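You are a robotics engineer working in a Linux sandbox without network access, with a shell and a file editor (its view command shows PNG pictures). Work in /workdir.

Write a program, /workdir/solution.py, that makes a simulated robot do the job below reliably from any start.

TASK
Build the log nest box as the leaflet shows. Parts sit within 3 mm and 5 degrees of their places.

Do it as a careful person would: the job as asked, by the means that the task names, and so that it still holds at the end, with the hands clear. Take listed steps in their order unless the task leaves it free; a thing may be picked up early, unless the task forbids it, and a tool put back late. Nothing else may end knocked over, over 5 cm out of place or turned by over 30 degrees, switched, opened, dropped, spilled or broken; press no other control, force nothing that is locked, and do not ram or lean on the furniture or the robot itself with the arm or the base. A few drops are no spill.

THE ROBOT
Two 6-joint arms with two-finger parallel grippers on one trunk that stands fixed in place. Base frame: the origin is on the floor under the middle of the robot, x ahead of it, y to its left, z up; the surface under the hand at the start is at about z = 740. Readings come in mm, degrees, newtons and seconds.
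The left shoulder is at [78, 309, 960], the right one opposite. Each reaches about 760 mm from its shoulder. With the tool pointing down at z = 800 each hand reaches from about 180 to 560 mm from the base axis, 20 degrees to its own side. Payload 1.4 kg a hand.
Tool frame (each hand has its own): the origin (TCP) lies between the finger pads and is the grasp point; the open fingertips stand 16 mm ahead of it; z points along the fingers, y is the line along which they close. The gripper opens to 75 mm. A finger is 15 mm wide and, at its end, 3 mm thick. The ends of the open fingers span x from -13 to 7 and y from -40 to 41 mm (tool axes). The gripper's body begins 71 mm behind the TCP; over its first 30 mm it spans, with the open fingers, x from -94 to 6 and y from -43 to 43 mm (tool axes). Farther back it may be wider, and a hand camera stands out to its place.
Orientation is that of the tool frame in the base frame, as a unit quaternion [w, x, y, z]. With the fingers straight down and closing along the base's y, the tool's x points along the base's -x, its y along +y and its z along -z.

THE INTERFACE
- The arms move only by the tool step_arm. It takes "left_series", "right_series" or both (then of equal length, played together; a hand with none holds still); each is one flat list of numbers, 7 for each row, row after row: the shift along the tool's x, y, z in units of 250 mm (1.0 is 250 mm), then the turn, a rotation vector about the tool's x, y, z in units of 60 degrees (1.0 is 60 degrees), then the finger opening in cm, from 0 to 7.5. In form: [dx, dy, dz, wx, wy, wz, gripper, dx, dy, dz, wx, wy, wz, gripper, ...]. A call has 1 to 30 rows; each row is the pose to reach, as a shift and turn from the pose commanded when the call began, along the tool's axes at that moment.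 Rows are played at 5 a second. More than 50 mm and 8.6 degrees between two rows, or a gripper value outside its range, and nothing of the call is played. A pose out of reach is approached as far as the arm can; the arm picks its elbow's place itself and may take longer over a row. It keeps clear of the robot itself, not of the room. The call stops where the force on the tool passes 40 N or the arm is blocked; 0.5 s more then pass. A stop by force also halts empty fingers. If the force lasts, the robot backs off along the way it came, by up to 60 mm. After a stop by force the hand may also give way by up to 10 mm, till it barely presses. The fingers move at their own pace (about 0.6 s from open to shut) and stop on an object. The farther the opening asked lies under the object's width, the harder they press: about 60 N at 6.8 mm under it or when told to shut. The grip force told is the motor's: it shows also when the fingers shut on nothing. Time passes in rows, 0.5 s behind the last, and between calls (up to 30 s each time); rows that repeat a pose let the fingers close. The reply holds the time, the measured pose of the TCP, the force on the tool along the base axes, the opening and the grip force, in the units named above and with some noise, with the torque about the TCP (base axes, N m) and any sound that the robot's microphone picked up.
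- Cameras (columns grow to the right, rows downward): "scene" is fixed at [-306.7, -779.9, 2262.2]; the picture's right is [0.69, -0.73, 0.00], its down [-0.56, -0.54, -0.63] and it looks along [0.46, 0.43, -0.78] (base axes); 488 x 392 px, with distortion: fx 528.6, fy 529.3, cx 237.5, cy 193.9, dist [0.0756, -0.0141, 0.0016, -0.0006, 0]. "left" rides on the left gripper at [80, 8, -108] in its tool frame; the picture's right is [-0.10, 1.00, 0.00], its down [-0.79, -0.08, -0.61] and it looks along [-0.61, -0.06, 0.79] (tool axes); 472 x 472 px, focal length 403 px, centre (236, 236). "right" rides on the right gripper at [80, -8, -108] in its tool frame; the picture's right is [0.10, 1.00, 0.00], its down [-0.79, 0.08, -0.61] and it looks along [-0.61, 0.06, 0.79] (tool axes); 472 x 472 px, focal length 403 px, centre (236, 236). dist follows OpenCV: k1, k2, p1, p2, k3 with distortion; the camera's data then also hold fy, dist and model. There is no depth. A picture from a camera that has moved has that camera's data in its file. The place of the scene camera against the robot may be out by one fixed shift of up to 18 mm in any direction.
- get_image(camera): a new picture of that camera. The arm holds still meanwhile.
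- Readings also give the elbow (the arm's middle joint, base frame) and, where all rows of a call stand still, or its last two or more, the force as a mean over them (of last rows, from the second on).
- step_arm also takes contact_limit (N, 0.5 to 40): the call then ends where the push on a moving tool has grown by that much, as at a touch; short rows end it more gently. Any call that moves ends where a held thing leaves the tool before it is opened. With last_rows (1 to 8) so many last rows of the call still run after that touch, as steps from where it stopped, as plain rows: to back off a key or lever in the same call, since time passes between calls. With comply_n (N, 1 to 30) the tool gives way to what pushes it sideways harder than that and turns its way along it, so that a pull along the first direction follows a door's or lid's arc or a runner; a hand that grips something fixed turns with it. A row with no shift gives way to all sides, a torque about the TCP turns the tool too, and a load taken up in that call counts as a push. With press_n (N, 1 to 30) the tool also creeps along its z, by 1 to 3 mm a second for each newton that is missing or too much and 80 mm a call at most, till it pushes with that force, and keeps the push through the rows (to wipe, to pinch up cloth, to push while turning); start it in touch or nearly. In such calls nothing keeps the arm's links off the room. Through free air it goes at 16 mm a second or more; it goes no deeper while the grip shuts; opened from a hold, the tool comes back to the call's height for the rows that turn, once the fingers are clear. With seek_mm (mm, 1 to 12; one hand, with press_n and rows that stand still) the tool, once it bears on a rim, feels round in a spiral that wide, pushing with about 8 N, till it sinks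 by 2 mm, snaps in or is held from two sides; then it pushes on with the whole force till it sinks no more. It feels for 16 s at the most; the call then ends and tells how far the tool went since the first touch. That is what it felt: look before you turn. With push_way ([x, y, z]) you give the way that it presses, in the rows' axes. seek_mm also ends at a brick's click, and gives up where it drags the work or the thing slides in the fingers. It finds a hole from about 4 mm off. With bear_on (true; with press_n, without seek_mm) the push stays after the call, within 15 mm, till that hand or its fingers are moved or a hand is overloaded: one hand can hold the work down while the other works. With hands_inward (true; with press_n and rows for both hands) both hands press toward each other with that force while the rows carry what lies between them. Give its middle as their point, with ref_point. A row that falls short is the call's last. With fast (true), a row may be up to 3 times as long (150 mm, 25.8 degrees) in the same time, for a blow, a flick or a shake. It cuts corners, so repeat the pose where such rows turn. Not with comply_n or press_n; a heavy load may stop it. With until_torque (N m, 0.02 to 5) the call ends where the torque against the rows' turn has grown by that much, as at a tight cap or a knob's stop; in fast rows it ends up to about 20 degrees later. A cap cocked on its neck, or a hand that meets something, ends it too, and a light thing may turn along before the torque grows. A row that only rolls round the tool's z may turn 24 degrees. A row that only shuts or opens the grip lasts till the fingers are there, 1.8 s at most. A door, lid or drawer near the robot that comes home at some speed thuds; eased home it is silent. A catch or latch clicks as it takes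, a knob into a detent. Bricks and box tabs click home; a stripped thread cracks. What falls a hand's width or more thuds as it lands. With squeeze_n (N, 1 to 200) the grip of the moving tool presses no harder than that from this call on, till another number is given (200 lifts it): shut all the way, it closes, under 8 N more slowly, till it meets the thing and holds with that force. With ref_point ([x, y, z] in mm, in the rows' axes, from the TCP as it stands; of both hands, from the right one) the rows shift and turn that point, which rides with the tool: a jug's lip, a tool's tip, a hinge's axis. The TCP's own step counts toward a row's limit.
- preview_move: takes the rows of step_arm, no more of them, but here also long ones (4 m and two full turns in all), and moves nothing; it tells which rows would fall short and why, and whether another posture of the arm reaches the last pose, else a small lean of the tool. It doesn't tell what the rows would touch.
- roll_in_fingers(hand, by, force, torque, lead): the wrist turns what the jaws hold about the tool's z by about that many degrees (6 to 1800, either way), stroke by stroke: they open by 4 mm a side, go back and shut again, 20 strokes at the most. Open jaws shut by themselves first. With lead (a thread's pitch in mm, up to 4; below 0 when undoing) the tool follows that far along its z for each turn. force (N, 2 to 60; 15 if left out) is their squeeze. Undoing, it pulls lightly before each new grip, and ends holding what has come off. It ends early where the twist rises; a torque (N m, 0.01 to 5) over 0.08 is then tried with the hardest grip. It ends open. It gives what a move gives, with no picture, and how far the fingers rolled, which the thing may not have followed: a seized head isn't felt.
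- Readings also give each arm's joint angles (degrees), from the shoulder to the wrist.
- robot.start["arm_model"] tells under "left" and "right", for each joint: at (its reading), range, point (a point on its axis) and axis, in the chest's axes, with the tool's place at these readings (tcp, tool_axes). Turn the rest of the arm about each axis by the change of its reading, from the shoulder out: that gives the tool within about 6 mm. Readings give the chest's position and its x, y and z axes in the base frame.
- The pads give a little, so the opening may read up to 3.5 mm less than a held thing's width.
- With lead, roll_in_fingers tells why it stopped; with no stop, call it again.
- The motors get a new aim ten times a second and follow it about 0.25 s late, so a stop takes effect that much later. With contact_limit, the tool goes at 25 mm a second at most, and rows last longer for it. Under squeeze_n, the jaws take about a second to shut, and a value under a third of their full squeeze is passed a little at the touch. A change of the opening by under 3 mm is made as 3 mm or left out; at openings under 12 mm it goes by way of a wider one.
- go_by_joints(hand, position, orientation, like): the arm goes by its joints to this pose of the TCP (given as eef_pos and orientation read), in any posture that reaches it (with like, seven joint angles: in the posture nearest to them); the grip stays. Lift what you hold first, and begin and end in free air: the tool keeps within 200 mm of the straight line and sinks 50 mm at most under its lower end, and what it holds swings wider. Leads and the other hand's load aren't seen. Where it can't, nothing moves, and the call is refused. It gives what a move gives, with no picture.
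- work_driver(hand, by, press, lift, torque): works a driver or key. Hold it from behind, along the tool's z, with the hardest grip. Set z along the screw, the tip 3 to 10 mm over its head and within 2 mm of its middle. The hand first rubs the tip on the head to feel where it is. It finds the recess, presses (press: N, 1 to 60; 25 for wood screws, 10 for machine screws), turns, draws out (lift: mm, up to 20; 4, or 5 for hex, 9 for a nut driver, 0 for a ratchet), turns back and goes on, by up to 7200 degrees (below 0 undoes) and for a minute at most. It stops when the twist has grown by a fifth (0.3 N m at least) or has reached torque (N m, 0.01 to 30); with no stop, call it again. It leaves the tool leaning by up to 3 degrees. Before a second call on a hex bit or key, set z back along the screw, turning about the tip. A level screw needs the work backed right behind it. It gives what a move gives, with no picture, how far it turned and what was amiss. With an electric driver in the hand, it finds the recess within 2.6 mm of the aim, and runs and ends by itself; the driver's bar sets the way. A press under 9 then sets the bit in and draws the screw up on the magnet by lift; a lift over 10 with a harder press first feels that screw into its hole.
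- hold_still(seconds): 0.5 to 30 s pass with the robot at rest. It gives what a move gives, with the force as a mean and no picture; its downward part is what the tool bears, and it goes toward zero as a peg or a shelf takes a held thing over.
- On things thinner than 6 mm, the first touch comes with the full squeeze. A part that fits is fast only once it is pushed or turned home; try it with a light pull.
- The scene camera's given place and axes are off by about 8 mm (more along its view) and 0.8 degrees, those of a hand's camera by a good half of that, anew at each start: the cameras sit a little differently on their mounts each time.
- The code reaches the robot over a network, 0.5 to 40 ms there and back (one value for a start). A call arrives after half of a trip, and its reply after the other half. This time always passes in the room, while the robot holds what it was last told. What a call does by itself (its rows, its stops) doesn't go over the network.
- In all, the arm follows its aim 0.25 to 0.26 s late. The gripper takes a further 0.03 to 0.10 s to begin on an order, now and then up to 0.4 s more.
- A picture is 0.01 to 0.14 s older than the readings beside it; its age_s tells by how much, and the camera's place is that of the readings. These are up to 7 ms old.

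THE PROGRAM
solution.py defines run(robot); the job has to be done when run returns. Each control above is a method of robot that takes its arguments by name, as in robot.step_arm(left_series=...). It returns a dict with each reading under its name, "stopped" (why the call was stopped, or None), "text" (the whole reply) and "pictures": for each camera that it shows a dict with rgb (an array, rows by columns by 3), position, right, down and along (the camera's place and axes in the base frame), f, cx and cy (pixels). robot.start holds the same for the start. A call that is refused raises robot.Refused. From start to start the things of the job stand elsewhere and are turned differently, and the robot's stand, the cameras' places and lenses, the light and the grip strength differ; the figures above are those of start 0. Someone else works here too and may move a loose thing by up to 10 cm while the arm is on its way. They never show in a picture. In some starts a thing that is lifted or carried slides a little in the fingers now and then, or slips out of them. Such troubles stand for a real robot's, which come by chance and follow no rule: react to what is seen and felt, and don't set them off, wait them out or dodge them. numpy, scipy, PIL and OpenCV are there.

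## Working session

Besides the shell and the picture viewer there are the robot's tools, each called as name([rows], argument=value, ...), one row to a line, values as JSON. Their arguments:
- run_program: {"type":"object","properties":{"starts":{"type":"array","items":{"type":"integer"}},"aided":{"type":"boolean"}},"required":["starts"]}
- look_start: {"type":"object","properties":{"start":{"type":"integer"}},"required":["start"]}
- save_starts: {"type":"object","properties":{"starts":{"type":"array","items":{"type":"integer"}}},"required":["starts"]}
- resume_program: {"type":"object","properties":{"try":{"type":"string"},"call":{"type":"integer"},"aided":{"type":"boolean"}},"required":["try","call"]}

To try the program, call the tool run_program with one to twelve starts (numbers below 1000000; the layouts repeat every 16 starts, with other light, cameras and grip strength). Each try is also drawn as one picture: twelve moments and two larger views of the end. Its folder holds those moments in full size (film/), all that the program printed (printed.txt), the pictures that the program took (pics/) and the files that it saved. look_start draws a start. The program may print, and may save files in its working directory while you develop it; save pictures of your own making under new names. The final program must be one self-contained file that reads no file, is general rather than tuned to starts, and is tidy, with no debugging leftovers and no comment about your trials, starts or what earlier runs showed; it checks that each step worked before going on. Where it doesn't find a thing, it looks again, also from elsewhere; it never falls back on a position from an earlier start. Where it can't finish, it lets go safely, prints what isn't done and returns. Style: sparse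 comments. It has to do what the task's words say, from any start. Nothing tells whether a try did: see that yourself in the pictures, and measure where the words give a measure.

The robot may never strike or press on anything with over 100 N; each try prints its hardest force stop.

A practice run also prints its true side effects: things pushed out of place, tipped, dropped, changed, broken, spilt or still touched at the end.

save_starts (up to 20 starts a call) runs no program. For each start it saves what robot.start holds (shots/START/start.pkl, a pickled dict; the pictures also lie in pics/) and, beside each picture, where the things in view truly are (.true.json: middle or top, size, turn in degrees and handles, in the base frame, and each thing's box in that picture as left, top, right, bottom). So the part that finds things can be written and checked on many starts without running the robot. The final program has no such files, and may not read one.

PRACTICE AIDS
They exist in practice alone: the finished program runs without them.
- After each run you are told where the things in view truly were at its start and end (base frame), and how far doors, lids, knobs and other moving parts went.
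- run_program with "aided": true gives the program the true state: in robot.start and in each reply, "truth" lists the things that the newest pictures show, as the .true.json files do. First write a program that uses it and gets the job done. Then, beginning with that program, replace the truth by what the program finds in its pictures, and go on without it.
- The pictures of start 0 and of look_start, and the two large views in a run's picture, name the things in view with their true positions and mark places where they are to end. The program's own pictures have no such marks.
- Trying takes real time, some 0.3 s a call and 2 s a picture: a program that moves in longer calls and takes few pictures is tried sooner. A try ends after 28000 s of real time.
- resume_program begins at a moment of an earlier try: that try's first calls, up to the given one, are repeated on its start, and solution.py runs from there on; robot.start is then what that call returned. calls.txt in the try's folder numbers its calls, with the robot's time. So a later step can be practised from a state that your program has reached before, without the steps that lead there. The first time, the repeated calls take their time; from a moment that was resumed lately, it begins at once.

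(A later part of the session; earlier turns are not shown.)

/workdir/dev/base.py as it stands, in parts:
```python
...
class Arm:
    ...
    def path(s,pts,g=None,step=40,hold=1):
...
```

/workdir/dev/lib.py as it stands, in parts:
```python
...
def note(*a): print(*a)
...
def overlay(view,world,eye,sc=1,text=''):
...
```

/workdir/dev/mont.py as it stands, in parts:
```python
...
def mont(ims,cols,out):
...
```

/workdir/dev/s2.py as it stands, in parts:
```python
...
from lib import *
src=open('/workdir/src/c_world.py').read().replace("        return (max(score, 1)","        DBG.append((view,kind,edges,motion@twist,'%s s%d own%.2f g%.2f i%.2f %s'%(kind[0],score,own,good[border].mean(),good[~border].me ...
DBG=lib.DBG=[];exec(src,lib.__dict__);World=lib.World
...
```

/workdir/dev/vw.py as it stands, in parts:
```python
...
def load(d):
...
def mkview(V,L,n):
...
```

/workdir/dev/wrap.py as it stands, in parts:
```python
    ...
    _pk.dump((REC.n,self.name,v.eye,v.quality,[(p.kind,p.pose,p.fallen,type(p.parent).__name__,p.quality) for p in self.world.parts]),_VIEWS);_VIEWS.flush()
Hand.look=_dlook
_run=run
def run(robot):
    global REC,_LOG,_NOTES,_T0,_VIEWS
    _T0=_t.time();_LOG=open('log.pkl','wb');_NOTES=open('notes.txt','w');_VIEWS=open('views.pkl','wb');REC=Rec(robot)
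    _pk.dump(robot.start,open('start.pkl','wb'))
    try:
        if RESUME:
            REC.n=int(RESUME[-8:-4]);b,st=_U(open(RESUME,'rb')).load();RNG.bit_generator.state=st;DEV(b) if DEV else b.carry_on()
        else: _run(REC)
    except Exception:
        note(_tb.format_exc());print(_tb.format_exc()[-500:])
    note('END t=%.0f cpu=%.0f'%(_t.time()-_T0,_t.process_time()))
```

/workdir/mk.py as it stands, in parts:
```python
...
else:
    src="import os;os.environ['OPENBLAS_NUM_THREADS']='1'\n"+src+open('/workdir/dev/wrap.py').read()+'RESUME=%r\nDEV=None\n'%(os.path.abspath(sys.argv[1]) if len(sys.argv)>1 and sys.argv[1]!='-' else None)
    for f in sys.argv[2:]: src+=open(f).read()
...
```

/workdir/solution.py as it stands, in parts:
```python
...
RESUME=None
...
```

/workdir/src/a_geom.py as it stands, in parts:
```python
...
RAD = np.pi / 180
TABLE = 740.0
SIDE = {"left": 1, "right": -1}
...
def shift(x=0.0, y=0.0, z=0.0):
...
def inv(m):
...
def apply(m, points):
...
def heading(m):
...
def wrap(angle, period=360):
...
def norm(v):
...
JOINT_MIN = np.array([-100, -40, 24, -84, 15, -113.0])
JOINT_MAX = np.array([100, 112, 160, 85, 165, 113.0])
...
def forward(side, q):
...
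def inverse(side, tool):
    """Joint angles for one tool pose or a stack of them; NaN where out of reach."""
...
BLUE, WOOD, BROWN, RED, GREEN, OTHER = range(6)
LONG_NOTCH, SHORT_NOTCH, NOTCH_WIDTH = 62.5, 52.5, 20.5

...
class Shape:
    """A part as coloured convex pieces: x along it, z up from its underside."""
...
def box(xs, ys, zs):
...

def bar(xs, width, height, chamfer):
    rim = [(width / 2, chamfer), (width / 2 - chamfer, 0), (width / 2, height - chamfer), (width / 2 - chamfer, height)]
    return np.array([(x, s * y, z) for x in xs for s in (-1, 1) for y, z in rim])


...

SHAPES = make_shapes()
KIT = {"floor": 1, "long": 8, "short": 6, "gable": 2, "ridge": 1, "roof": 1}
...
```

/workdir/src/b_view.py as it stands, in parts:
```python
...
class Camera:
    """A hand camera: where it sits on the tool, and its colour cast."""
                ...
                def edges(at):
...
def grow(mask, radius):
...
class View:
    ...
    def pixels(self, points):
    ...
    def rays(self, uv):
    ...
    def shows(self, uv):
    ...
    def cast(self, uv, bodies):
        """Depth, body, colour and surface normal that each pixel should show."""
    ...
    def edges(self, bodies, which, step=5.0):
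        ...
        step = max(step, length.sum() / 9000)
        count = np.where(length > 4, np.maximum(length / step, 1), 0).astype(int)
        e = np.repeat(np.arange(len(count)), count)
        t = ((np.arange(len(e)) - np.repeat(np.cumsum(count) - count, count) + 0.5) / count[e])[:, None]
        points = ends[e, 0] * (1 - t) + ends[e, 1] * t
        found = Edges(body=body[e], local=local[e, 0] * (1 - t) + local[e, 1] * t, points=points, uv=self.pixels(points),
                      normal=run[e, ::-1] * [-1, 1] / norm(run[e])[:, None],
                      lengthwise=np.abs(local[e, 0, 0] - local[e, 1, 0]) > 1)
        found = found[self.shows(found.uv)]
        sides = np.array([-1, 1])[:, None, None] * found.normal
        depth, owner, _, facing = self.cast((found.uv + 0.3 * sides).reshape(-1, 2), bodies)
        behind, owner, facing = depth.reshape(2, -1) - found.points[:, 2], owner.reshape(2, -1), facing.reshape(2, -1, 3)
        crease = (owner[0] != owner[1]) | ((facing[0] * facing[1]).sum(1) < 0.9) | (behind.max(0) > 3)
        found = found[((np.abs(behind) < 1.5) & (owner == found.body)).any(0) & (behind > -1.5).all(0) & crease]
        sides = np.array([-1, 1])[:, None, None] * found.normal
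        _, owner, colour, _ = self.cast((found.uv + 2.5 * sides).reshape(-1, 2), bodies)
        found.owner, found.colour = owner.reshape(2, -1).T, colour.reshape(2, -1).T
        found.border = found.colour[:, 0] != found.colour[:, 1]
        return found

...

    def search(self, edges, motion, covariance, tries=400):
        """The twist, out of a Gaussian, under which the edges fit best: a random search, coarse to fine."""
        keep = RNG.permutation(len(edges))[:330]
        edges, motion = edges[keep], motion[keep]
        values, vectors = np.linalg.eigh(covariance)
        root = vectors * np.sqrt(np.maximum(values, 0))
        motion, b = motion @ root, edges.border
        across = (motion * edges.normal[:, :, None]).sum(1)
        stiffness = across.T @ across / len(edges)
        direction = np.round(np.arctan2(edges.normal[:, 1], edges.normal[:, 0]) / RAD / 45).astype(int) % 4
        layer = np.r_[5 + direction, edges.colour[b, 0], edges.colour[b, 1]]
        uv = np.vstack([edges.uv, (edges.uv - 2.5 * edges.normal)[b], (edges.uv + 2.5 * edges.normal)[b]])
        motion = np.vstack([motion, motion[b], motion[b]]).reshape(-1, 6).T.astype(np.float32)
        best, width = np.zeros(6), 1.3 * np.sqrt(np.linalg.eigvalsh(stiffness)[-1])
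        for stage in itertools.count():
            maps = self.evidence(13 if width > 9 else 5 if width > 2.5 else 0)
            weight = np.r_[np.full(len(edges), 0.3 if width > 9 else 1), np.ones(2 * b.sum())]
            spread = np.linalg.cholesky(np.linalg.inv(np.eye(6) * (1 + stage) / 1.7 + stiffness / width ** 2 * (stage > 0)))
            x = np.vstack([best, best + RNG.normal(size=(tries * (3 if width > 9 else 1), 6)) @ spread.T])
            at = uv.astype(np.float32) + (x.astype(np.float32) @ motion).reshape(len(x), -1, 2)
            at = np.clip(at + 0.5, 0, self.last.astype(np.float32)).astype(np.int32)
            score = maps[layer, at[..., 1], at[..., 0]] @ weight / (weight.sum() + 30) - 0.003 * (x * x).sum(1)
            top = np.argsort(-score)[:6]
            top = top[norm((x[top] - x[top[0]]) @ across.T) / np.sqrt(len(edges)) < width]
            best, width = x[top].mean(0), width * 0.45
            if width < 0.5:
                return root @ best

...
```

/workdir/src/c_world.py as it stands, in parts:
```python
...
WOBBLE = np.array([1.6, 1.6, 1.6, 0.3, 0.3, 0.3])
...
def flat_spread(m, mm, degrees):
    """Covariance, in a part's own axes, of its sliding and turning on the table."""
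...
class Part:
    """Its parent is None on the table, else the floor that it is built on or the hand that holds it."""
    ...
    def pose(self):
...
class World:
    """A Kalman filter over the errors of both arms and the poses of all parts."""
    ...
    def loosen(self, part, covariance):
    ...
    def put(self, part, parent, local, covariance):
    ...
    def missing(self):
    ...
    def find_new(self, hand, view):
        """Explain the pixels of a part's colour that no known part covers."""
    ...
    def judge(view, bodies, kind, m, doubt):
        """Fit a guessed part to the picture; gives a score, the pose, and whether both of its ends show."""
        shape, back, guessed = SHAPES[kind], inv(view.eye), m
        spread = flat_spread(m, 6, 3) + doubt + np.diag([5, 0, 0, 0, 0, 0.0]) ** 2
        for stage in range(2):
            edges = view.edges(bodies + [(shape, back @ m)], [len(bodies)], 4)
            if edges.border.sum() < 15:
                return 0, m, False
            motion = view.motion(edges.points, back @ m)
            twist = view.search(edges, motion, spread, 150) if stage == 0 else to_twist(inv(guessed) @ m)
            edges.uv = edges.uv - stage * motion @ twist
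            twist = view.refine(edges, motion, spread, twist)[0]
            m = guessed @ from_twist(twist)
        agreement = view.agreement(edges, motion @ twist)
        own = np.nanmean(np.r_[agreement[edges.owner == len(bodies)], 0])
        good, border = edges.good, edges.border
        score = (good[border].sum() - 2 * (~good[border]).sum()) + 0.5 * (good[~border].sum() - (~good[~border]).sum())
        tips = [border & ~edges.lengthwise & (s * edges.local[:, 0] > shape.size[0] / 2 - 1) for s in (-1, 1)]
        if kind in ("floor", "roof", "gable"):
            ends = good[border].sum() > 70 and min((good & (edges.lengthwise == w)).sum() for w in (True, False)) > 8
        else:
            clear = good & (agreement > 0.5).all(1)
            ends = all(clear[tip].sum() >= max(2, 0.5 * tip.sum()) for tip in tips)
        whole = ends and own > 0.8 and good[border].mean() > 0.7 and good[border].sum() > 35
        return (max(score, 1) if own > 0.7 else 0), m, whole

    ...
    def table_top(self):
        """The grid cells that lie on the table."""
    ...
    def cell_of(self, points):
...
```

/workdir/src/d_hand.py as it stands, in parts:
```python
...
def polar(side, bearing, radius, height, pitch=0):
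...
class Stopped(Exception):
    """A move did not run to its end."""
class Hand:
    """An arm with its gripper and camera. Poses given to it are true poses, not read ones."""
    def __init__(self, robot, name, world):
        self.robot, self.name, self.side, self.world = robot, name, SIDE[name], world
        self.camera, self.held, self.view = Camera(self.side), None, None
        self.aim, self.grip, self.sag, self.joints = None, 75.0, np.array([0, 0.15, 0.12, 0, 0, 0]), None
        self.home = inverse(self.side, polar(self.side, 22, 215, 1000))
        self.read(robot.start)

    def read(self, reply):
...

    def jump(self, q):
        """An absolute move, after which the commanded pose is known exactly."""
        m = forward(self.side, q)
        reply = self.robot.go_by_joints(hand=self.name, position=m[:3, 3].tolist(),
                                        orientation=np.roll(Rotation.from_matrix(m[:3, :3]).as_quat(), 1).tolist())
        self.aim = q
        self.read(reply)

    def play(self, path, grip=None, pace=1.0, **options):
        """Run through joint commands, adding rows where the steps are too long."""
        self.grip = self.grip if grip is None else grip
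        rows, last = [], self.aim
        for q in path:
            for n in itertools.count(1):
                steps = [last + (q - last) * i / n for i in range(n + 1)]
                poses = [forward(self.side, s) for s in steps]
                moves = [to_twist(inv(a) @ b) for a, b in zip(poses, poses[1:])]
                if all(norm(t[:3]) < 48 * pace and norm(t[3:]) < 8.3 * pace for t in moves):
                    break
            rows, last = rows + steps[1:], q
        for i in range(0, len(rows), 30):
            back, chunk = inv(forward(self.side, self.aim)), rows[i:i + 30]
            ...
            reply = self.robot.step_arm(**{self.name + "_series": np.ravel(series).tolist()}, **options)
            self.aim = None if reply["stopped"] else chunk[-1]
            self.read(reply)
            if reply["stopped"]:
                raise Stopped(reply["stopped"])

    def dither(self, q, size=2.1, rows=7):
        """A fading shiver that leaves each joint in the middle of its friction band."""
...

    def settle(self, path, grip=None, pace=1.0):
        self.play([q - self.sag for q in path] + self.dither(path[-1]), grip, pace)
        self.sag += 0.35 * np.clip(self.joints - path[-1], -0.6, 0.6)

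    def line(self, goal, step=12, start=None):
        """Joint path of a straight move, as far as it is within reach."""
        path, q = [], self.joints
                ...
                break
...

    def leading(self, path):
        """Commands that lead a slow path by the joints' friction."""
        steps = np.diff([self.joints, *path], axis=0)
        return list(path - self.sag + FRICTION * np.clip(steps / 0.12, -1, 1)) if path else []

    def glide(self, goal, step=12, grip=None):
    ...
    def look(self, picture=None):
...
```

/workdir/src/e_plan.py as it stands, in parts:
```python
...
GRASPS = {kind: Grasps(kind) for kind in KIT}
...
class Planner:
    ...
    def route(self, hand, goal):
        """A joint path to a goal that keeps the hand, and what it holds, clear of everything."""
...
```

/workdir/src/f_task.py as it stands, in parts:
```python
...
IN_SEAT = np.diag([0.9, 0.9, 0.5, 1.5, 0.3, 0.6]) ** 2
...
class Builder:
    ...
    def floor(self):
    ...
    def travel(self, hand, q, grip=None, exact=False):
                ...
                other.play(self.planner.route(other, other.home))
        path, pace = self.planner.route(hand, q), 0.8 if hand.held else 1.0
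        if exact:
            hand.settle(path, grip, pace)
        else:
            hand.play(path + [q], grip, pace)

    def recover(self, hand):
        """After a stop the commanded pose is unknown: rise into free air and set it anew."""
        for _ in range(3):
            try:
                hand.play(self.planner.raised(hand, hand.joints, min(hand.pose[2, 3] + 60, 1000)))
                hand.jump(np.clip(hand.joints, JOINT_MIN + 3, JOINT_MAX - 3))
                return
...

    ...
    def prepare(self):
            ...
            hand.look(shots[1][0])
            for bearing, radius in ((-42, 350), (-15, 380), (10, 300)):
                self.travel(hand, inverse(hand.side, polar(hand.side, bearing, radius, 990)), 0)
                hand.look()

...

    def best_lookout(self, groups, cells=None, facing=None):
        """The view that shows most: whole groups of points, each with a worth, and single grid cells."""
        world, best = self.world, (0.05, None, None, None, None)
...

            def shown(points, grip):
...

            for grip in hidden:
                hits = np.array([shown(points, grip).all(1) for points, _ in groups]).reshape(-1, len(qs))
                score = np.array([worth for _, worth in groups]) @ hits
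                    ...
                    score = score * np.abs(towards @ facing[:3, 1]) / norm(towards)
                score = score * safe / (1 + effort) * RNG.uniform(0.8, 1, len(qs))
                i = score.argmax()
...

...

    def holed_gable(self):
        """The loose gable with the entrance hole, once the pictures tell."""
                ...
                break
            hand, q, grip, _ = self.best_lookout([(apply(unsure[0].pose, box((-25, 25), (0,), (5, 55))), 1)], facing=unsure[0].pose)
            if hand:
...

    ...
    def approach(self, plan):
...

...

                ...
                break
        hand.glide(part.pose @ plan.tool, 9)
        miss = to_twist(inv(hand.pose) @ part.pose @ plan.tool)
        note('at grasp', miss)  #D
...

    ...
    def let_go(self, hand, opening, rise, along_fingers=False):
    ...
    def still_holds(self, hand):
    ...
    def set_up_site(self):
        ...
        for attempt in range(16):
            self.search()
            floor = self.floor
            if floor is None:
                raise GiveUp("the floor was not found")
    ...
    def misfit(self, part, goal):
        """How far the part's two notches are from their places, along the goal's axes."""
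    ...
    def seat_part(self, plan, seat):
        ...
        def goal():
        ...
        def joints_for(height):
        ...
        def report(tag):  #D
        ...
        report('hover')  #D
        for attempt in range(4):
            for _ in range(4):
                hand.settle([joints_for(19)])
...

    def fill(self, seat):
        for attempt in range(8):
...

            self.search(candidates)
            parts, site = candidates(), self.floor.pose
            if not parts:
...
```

View /workdir/v/a.png

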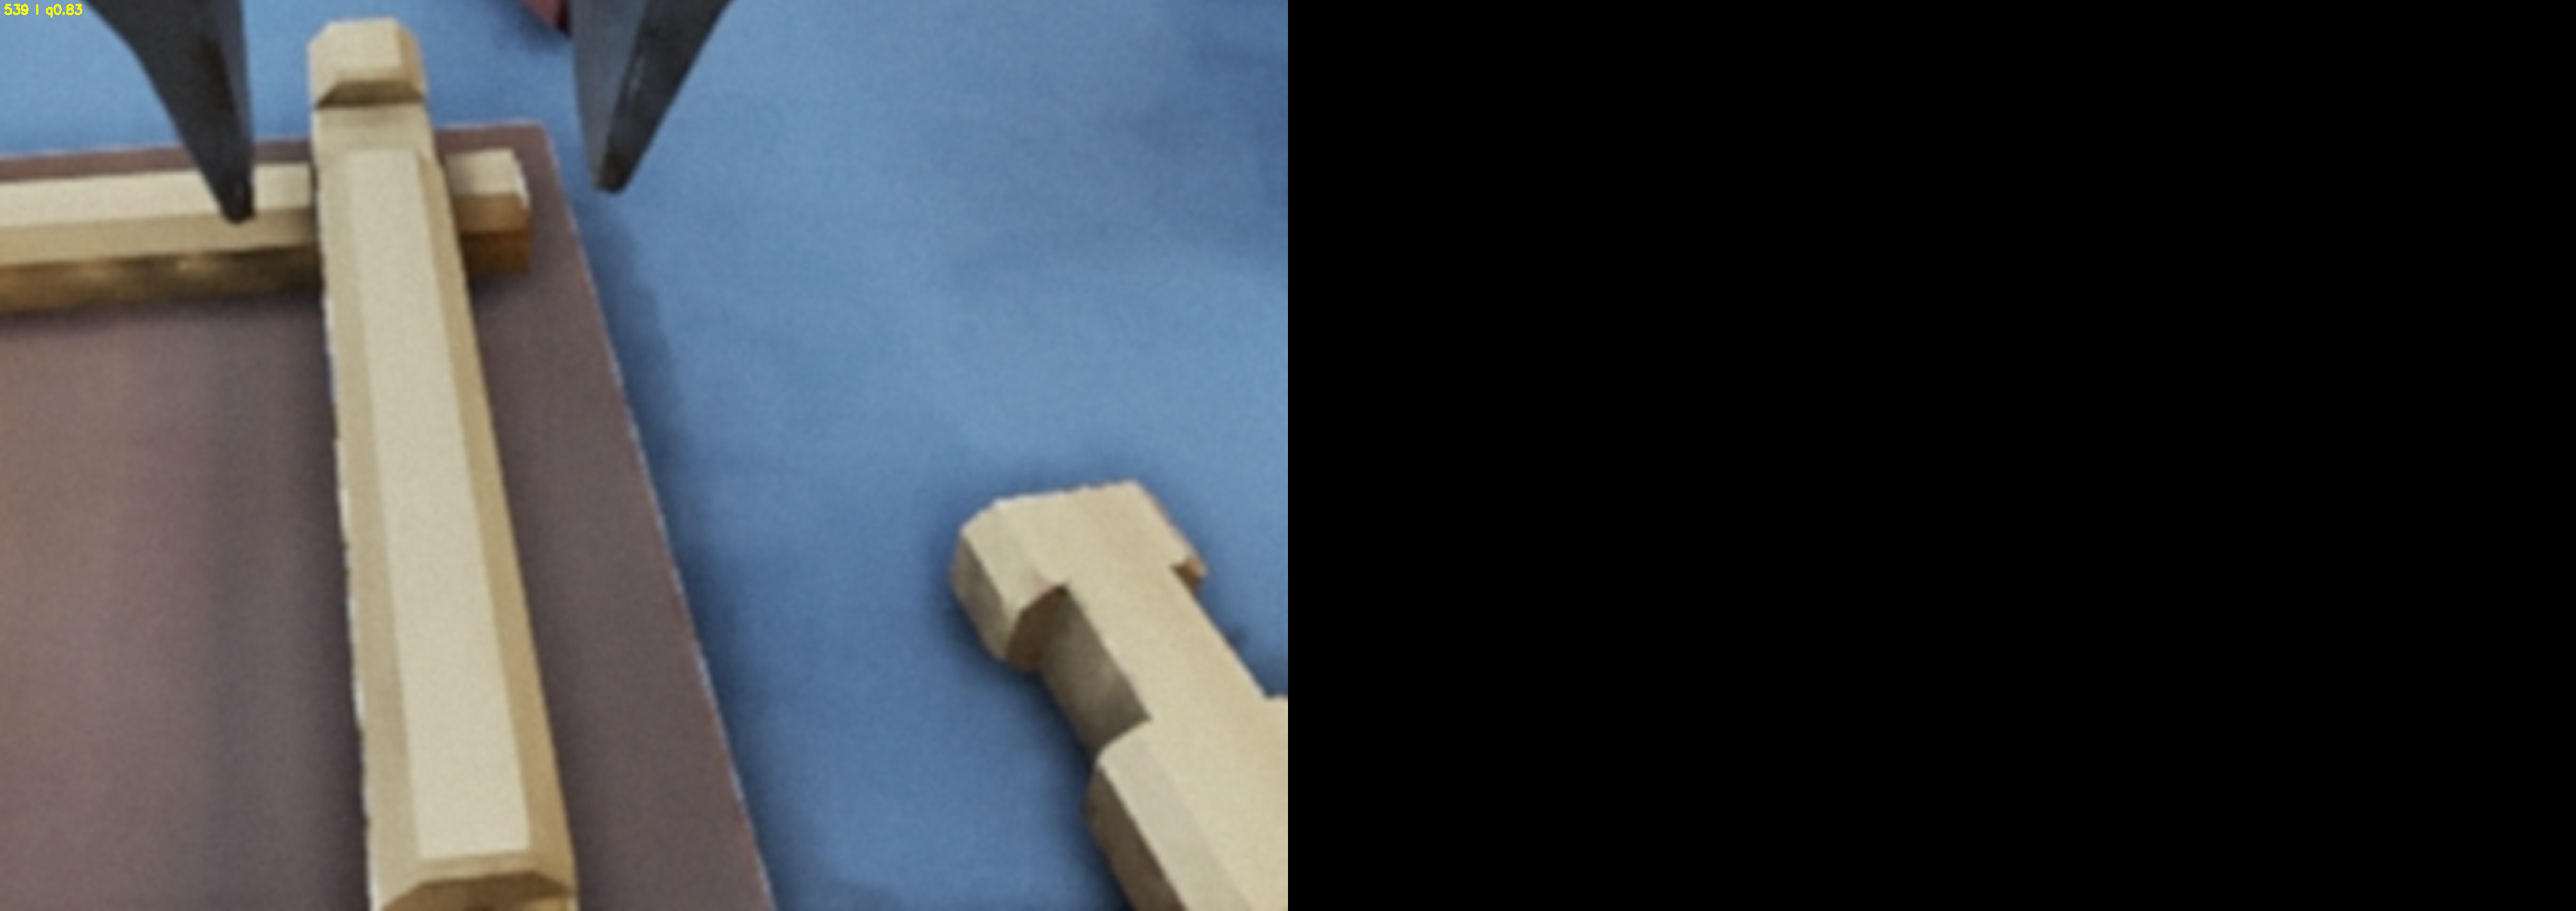

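```bash
cd /workdir && python3 - <<'E'
s=open('src/a_geom.py').read()
a=s.index("def bar(xs");b=s.index("SHAPES = make_shapes()")
s=s[:a]+'''def bar(start, end, width=18.0, height=28.0):
    """A piece of a log: eight-sided, with bevelled ends."""
    rim = np.array([(width / 2, height / 2 - 4), (width / 2 - 4, height / 2)])
    rings = [(x, rim) for x in (start + 1.05, end - 1.05)] + [(x, rim * (1 - 2 / np.array([width, height]))) for x in (start, end)]
    return np.array([(x, s * y, height / 2 + t * z) for x, ring in rings for y, z in ring for s in (-1, 1) for t in (-1, 1)])


def both_ends(*pieces):
    return [piece * [s, 1, 1] for piece in pieces for s in (-1, 1)]


def log_pieces(length, notch):
    a, b = notch - NOTCH_WIDTH / 2, notch + NOTCH_WIDTH / 2
    return [bar(-a, a)] + both_ends(bar(b, length / 2), box((a - 1.05, b + 1.05), (-9, 9), (7.3, 20.7)))


def make_shapes():
    a, b = SHORT_NOTCH - NOTCH_WIDTH / 2, SHORT_NOTCH + NOTCH_WIDTH / 2
    shoulder = np.array([(x, y, z) for x, z in ((8.4, 7), (75, 7), (75, 17.5), (8.4, 64.1)) for y in (-9, 9)], float)
    gable = [box((-a, a), (-9, 9), (0, 7)), box((-8.4, 8.4), (-9, 9), (7, 51.4))]
    gable += both_ends(shoulder, box((b, 75), (-9, 9), (0, 7)))
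    ridge = [bar(-52.4, 52.4, 14, 16)] + both_ends(bar(71.6, 87.5, 14, 16), box((52, 72), (-7, 7), (2.5, 15.8)))
    plate = np.vstack([box((-84.9, 84.9), (-94.6, 94.6), (1, 14.9)), box((-83.9, 83.9), (-93.6, 93.6), (0, 15.9))])
    sills = [np.maximum(p - [0, 0, 14], [-999, -999, 0]) + [0, s * LONG_NOTCH, 16]
             for p in log_pieces(150, SHORT_NOTCH) for s in (-1, 1)]
    slope = np.array([(x, y, z) for y, z in ((0, 57.4), (82, 0), (82, 8.5), (0, 65.9)) for x in (-100, 100)], float)
    return {
        "long": Shape([(WOOD, p) for p in log_pieces(175, LONG_NOTCH)]),
        "short": Shape([(WOOD, p) for p in log_pieces(150, SHORT_NOTCH)]),
        "gable": Shape([(WOOD, p) for p in gable]),
        "ridge": Shape([(RED, p) for p in ridge]),
        "floor": Shape([(BROWN, plate)] + [(WOOD, p) for p in sills]),
        "roof": Shape([(RED, box((-100, 100), (-7, 7), (59.4, 85))), (GREEN, slope), (GREEN, slope * [1, -1, 1])]),
    }


'''+s[b:]
s=s.replace("= 62.5, 52.5, 20.5","= 62.0, 52.0, 19.2")
open('src/a_geom.py','w').write(s)
E
cat > /tmp/a.py <<'E'
import sys;sys.path.insert(0,'/workdir/dev')
from vw import *
V,L=load('runs/009_start3')
for n in (19,):
    n=max(k for k in V if k<150)
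    for k,m,f,par,q in V[n][4]:
        if k=='gable':print(k,m[:3,3],heading(m))
c=[]
for n,e in V.items():
    if n<230:
        p=apply(inv(e[2]),np.array([520,450,760.]));uv=p[:2]/p[2]*403+236
        if p[2]>0 and (abs(uv-236)<170).all():c.append(n)
print(c)
E
python3 /tmp/a.py; head -30 runs/009_start3/notes.txt | cut -c1-120
```

```text
gable [439.3 547.7 740.1] 116.25176176369291
[10, 15, 24, 28, 30, 77, 82, 137, 139, 141, 144, 148, 150, 175, 177, 186, 198, 218]
19 checkpoint t=50 cpu=6 clock=21
19 search ['long', 'short', 'gable'] 10 leads 4 hits 360 cells
21 search ['long', 'short', 'gable'] 6 leads 2 hits 345 cells
24 search ['long', 'short', 'gable'] 5 leads 2 hits 357 cells
26 search ['long', 'short', 'gable'] 4 leads 2 hits 324 cells
28 search ['long', 'short', 'gable'] 3 leads 1 hits 320 cells
30 search ['long', 'short', 'gable'] 3 leads 1 hits 301 cells
32 search ['short', 'gable'] 2 leads 0 hits 255 cells
35 search ['short', 'gable'] 2 leads 1 hits 196 cells
37 search ['gable'] 1 leads 0 hits 180 cells
39 search ['gable'] 1 leads 1 hits 160 cells
42 search ['gable'] 1 leads 1 hits 147 cells
44 search ['gable'] 0 leads 0.0 hits 145 cells
46 search ['gable'] 2 leads 2 hits 131 cells
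48 search ['gable'] 4 leads 3 hits 131 cells
50 search ['gable'] 6 leads 4 hits 131 cells
52 search ['gable'] 8 leads 3 hits 130 cells
54 search ['gable'] 8 leads 4 hits 128 cells
56 search ['gable'] 9 leads 4 hits 128 cells
58 search ['gable'] 7 leads 3 hits 128 cells
60 search ['gable'] 6 leads 2 hits 125 cells
62 search ['gable'] 7 leads 3 hits 125 cells
64 search ['gable'] 4 leads 2 hits 125 cells
66 search ['gable'] 4 leads 2 hits 125 cells
68 search ['gable'] 2 leads 2 hits 125 cells
70 search ['gable'] 0 leads 0.0 hits 125 cells
73 search ['gable'] 0 leads 0.0 hits 115 cells
75 search ['gable'] 0 leads 0.0 hits 1304 cells
77 search ['gable'] 0 leads 0.0 hits 1095 cells
79 search ['gable'] 0 leads 0.0 hits 907 cells
```

```bash
cd /workdir && python3 dev/vw.py runs/009_start3 3 1 10 24 28 30 46 48 50 52 77
```

```text
(no output)
```

View /workdir/v/a.png

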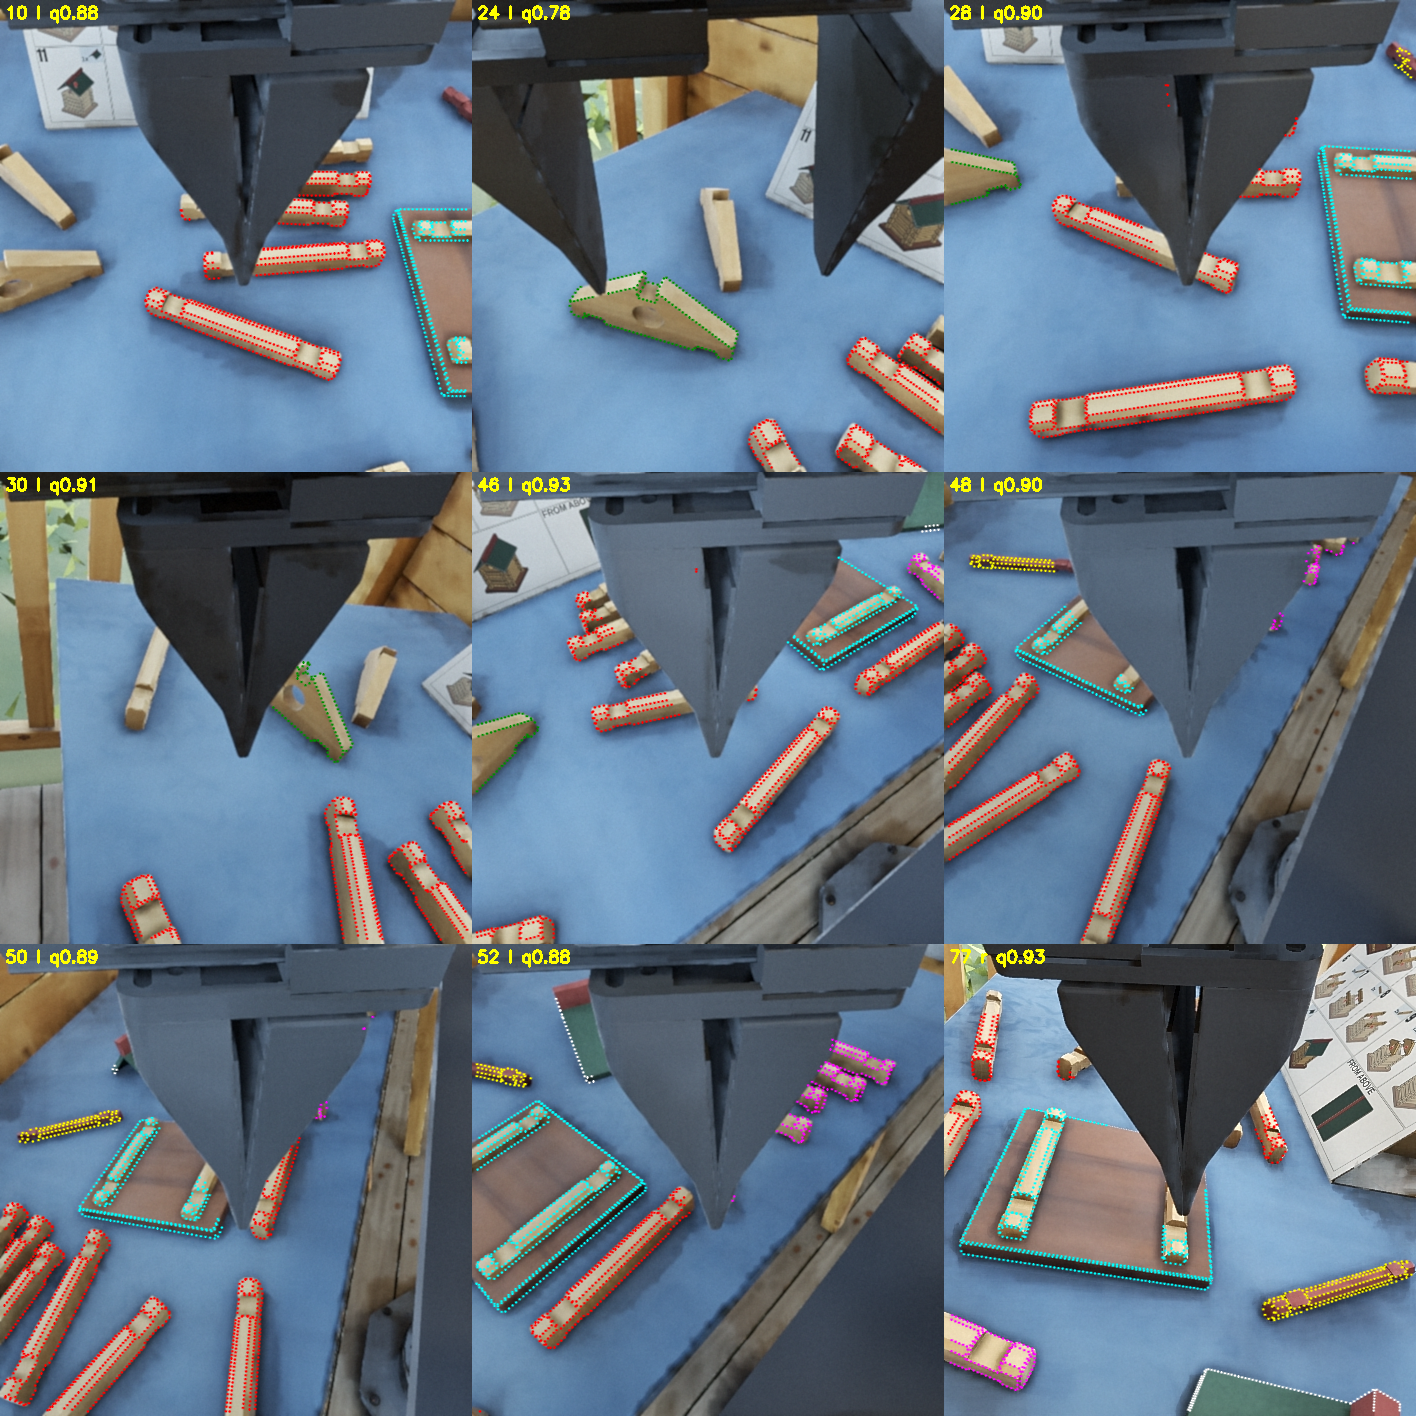

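```bash
cd /workdir && cat > dev/idn.py <<'E'
import sys;sys.path.insert(0,'/workdir/dev')
from vw import *
import types
d=sys.argv[1];V,L=load(d);ims=[]
for n in [int(a) for a in sys.argv[2:] if a[0].isdigit()]:
    v,w0,q,h=mkview(V,L,n);w=World();w.upset='upset' in sys.argv
    for p in w0.parts:
        if 'no'+p.kind not in sys.argv: w.put(p,None,p.local,np.eye(6)*.01)
    cam=Camera(SIDE[h]);hand=types.SimpleNamespace(pose=v.eye@inv(cam.mount),camera=cam,side=SIDE[h],joints=np.array([0,20,90,60,90,0.]),lag=np.zeros(6))
    w.tool_spread=lambda h:np.diag(WOBBLE**2)*.3;w.fit=lambda *a:None;J=World.judge;G=[]
    def judge(view,bodies,kind,m,doubt):
        r=J(view,bodies,kind,m,doubt);print(n,kind,m[:2,3],round(heading(m)),'score %.0f'%r[0],r[2],DBG[-1:] if r[0] else '');G.append((r[0],Part(kind,r[1])));return r
    DBG=[];import lib;lib.DBG=DBG
    w.judge=judge;w.find_new(hand,v);w2=World();w2.parts=[p for p in w.parts if p not in w0.parts]+w.leads
    ims.append(overlay(v,w2,v.eye,1.3))
mont(ims,min(3,len(ims)),'/workdir/v/a.png')
E
python3 - <<'E'
s=open('/workdir/src/c_world.py').read()
s=s.replace("        return (max(score, 1) if own","        'DBG' in globals() and DBG.append('own %.2f good %d of %d ends %s' % (own, good[border].sum(), border.sum(), ends))  #D\n        return (max(score, 1) if own")
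open('/workdir/src/c_world.py','w').write(s)
E
python3 dev/idn.py runs/009_start3 24 30 137
```

```text
24 long [583.2 583.9] 44 score 1 False ['own 0.80 good 32 of 64 ends False']
24 short [574.3 573.7] 45 score 1 False ['own 0.88 good 33 of 59 ends False']
24 gable [569.  579.3] 50 score 49 False ['own 0.94 good 38 of 39 ends False']
30 long [580.6 578.6] 44 score 1 False ['own 0.90 good 34 of 56 ends False']
30 short [573.4 575. ] 45 score 1 False ['own 0.94 good 31 of 49 ends False']
30 gable [571.8 583.3] 49 score 30 False ['own 0.93 good 30 of 31 ends False']
30 long [294.2 613.8] 72 score 51 False ['own 0.95 good 44 of 48 ends False']
30 short [292.6 602.4] 72 score 40 False ['own 0.96 good 41 of 48 ends False']
30 gable [291.7 603. ] 71 score 34 False ['own 0.77 good 31 of 32 ends False']
137 long [228.9 253.6] 147 score 0 False 
137 short [228.6 273.8] 1 score 0 False 
137 gable [143.1 315. ] 139 score 1 False ['own 0.84 good 6 of 19 ends False']
```

View /workdir/v/a.png

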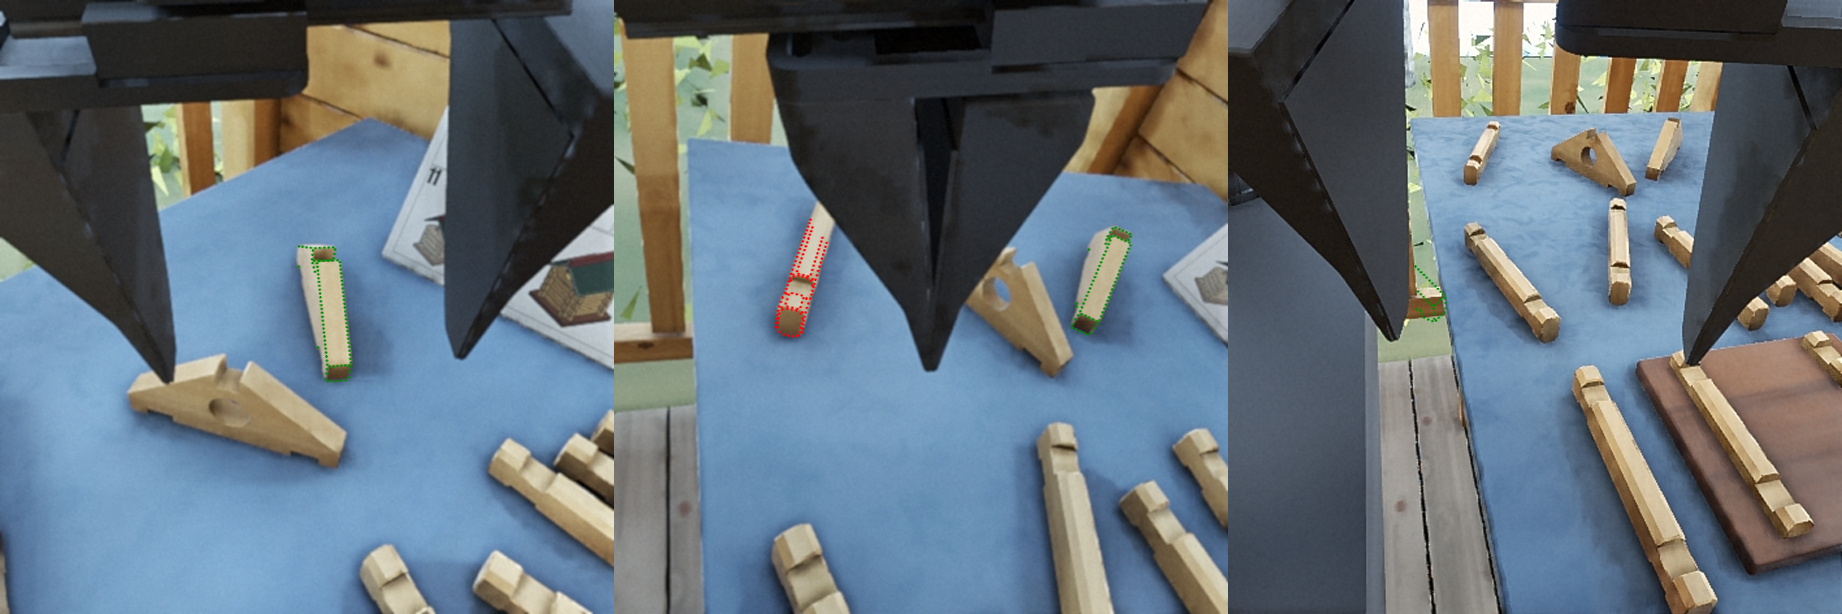

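```bash
cd /workdir && cat > dev/ed.py <<'E'
def ed(f,*pairs):
    f='/workdir/'+(f if '/' in f else 'src/'+f);s=open(f).read()
    for a,b in zip(pairs[::2],pairs[1::2]):
        if isinstance(a,tuple):
            assert s.count(a[0])==1,(s.count(a[0]),a[0]);i=s.index(a[0]);j=s.index(a[1],i) if a[1] else len(s);s=s[:i]+b+s[j:]
        else:
            assert s.count(a)==1,(s.count(a),a);s=s.replace(a,b)
    open(f,'w').write(s)
E
cat > /tmp/e.py <<'E'
import sys;sys.path.insert(0,'/workdir/dev')
from ed import ed
ed('b_view.py',("        found = found[self.shows(found.uv)]\n","        sides = np.array([-1, 1])[:, None, None] * found.normal\n        _, owner, colour"),'''        found = found[self.shows(found.uv)]
        found = found[self.cast(found.uv, bodies)[0] > found.points[:, 2] - 0.4]
        sides = np.array([-1, 1])[:, None, None] * found.normal
        depth, owner, _, facing = self.cast((found.uv + 0.3 * sides).reshape(-1, 2), bodies)
        behind, owner, facing = depth.reshape(2, -1) - found.points[:, 2], owner.reshape(2, -1), facing.reshape(2, -1, 3)
        parallel = (facing[0] * facing[1]).sum(1)
        crease = (owner[0] != owner[1]) | (parallel < 0.9) | (np.abs(((behind[1] - behind[0])[:, None] * facing[0] * self.rays(found.uv)).sum(1)) > 2)
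        found = found[(owner == found.body).any(0) & crease]
''')
ed('c_world.py',"""            ends = good[border].sum() > 70 and min((good & (edges.lengthwise == w)).sum() for w in (True, False)) > 8
""","""            open_view = view.shows(view.pixels(apply(back @ m, shape.skin))).mean() > 0.9 and good[border].mean() > 0.85
            ends = (good[border].sum() > 70 or open_view) and min((good & (edges.lengthwise == w)).sum() for w in (True, False)) > 8
""")
ed('d_hand.py',"        self.home = inv","        self.adrift = True\n        self.home = inv",
("    def jump(self","    def play("),'''    def jump(self, q):
        """An absolute move, after which the commanded pose is known exactly."""
        q = np.clip(q, JOINT_MIN - 1.5, JOINT_MAX + 1.5)
        m = forward(self.side, q)
        reply = self.robot.go_by_joints(hand=self.name, position=m[:3, 3].tolist(), like=np.insert(q, 2, 0).tolist(),
                                        orientation=np.roll(Rotation.from_matrix(m[:3, :3]).as_quat(), 1).tolist())
        self.aim, self.adrift = q, bool(reply["stopped"])
        self.read(reply)

''',
"        for q in path:\n            for n in","        for q in np.clip(np.reshape(path, (-1, 6)), JOINT_MIN - 2, JOINT_MAX + 2):\n            for n in",
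("""            self.aim = None if reply["stopped"] else chunk[-1]""","    def dither("),'''            amiss = reply["stopped"] or "out of reach" in reply["text"]
            self.aim, self.adrift = chunk[-1], self.adrift or bool(amiss)
            self.read(reply)
            note('SHORT', reply["text"][reply["text"].find("out of reach"):][:160]) if amiss else 0  #D
            if reply["stopped"] or amiss and np.abs(self.joints - self.aim).max() > 1.5:
                self.aim = self.joints
            if reply["stopped"]:
                raise Stopped(reply["stopped"])

''',
("    def settle(","    def line("),'''    def settle(self, path, grip=None, pace=1.0):
        self.play([q - self.sag for q in path] + self.dither(path[-1]), grip, pace)
        if np.abs(self.joints - path[-1]).max() < 0.8:
            self.sag = self.sag + 0.25 * (self.joints - path[-1])

''')
ed('f_task.py',("        path, pace = self.planner.route(hand, q)","    def recover("),'''        path, pace = self.planner.route(hand, q), 0.8 if hand.held else 1.0
        if exact:
            hand.settle(path, grip, pace)
        else:
            hand.play(path + [q], grip, pace)
        if hand.adrift or np.abs(hand.joints - q).max() > (1 if exact else 2.5):
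            note('resync', hand.adrift, hand.joints - q)  #D
            hand.jump(q)
            if exact:
                hand.settle([q])

''',
"for bearing, radius in ((-42, 350), (-15, 380), (10, 300)):\n                self.travel(hand, inverse(hand.side, polar(hand.side, bearing, radius, 990)), 0)",
"for bearing, radius, pitch in ((-42, 350, 3), (-15, 395, 8), (10, 300, 0)):\n                self.travel(hand, inverse(hand.side, polar(hand.side, bearing, radius, 990, pitch)), 0)",
"groups, cells=None, facing=None):\n        \"\"\"The view that shows most: whole groups of points, each with a worth, and single grid cells.\"\"\"",
"targets, cells=()):\n        \"\"\"The view that shows most: whole (part, worth) targets, best from the side, and points on the table.\"\"\"",
("                hits = np.array([shown(points, grip)","                score = score * safe"),'''                score, hits = 0.02 * shown(np.reshape(cells, (-1, 3)), grip).sum(1), np.zeros((len(targets), len(qs)), bool)
                for k, (part, worth) in enumerate(targets):
                    hits[k] = shown(apply(part.pose, part.shape.skin[::9] * [1.15, 1, 1]), grip).all(1)
                    towards = eyes[:, :3, 3] - part.middle
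                    score = score + hits[k] * worth * (0.3 + np.abs(towards @ part.pose[:3, 1]) / norm(towards))
''',
("    def search(self","    def holed_gable"),'''    def search(self, looks, enough=lambda: False):
        """Look about until all parts are known, or enough of them."""
        world = self.world
        for _ in range(looks):
            if not world.missing() or enough():
                return
            top = world.table_top()
            leads = [p for p in world.leads if p.tries < 4 and not grow(~top, 1)[world.cell_of(p.middle)]]
            unseen = ((world.searched == 0) & grow(top, 3))[::3, ::3]
            cells = np.c_[world.cells[::3, ::3][unseen], np.full(unseen.sum(), TABLE)]
            hand, q, grip, hits = self.best_lookout([(p, 1.5 / (1 + p.tries)) for p in leads], cells)
            if hand is None:
                world.searched[:], world.leads, world.upset = 0, [], True
                continue
            for lead in itertools.compress(leads, hits):
                lead.tries += 1
            note('search', world.missing(), len(leads), 'leads', hits.sum(), 'hits', len(cells), 'cells')  #D
            self.travel(hand, q, grip)
            hand.look()

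''',
"self.best_lookout([(apply(unsure[0].pose, box((-25, 25), (0,), (5, 55))), 1)], facing=unsure[0].pose)","self.best_lookout([(unsure[0], 1)])",
"            self.search()\n            floor = self.floor\n","            self.search(16 if attempt == 0 else 3)\n            self.search(40, lambda: self.floor)\n            floor = self.floor\n",
"            self.search(candidates)\n","            self.search(40, candidates)\n",
"""        hand.glide(part.pose @ plan.tool, 9)
        miss = to""","""        if norm(miss[:2]) > 12:
            return False
        hand.glide(part.pose @ plan.tool, 9)
        miss = to""",
("        for attempt in range(4):\n            for _ in range(4):","    def fill("),'''        for attempt in range(6):
            for _ in range(3):
                hand.settle([joints_for(19)])
                hand.look()
                if not self.still_holds(hand):
                    return False
                report('above')  #D
                miss = self.misfit(part, goal())
                if np.abs(miss[:, :2]).max() < 2.5 and np.abs(miss[:, 2] - 19).max() < 5:
                    break
            heights = np.r_[16, 13, np.linspace(10.5, 2.5, 15), 1, -1, -3, -3]
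            path = np.array(hand.leading([joints_for(h) for h in heights], 0.02))
            radius, phase = np.r_[0, 0, np.linspace(2.2, 4.5 + attempt / 2, 15), 2, 1, 0, 0], np.arange(len(heights)) * 72 * RAD
            path[:, 3:5] += np.c_[np.cos(phase) / 240, np.sin(phase) / 166] * radius[:, None] / RAD
            hand.play(path)
            report('felt')  #D
            world.loosen(floor, flat_spread(floor.local, 0.8, 0.4))
            world.loosen(part, np.diag([0.2, 0.05, 0.2, 0.1, 0.3, 0.1]) ** 2)
            hand.look()
            report('down')  #D
            if self.misfit(part, goal())[:, 2].max() < 3:
                break
            hand.glide(shift(z=19) @ goal() @ inv(part.local), 7)
        world.put(part, floor, inv(floor.pose) @ part.pose, np.diag([2, 2, 3, 3, 2, 1.0]) ** 2)
        self.let_go(hand, GRASPS[part.kind].width + 13, 50)
        world.loosen(floor, flat_spread(floor.local, 1, 0.5))
        hand.look()
        report('released')  #D
        world.put(part, floor, seat.local @ flip, IN_SEAT)
        seat.part, part.seat = part, seat
        return True

''')
ed('d_hand.py',"def leading(self, path):","def leading(self, path, least=0.12):","steps / 0.12","steps / least")
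ed('dev/wrap.py',"Hand.look=_dlook","""Hand.look=_dlook
_read=Hand.read
def _dread(self,reply):
    _read(self,reply);print(REC.n,self.name,*np.r_[self.aim,self.joints,self.sag,reply[self.name+'_ft_force']].round(3),file=_MOVES,flush=True)
Hand.read=_dread""","global REC,","global _MOVES,REC,","_T0=_t.time();","_T0=_t.time();_MOVES=open('moves.txt','w');","REC.n=int(RESUME[-8:-4]);","REC.n=int(RESUME[-8:-4]);note('resume',REC.n);")
E
python3 /tmp/e.py && python3 dev/idn.py runs/009_start3 24 30 && python3 - <<'E'
import sys;sys.path.insert(0,'/workdir/dev')
from lib import *
for b,r,p in ((-42, 350, 3), (-15, 395, 8), (10, 300, 0)): print(inverse(1,polar(1,b,r,990,p)))
E
python3 mk.py
```

```text
24 long [583.2 583.9] 44 score 1 False ['own 0.82 good 39 of 96 ends False']
24 short [573.2 574.3] 45 score 1 False ['own 0.89 good 42 of 89 ends False']
24 gable [568.9 579.7] 51 score 79 True ['own 0.93 good 70 of 72 ends True']
30 long [588. 591.] 46 score 1 False ['own 0.91 good 35 of 77 ends False']
30 short [575.2 575. ] 44 score 1 False ['own 0.94 good 35 of 68 ends False']
30 gable [572.1 583. ] 51 score 45 True ['own 0.88 good 48 of 51 ends True']
30 long [294.9 615. ] 72 score 67 False ['own 0.96 good 64 of 70 ends False']
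30 short [288.9 593.3] 71 score 58 False ['own 0.96 good 63 of 71 ends False']
30 gable [282.  571.2] 71 score 0 False 
[42.   24.93 71.34 80.73 90.   -0.  ]
[15.   31.43 61.17 79.4  90.    0.  ]
[-10.    15.89  84.14  79.97  90.     0.  ]
```

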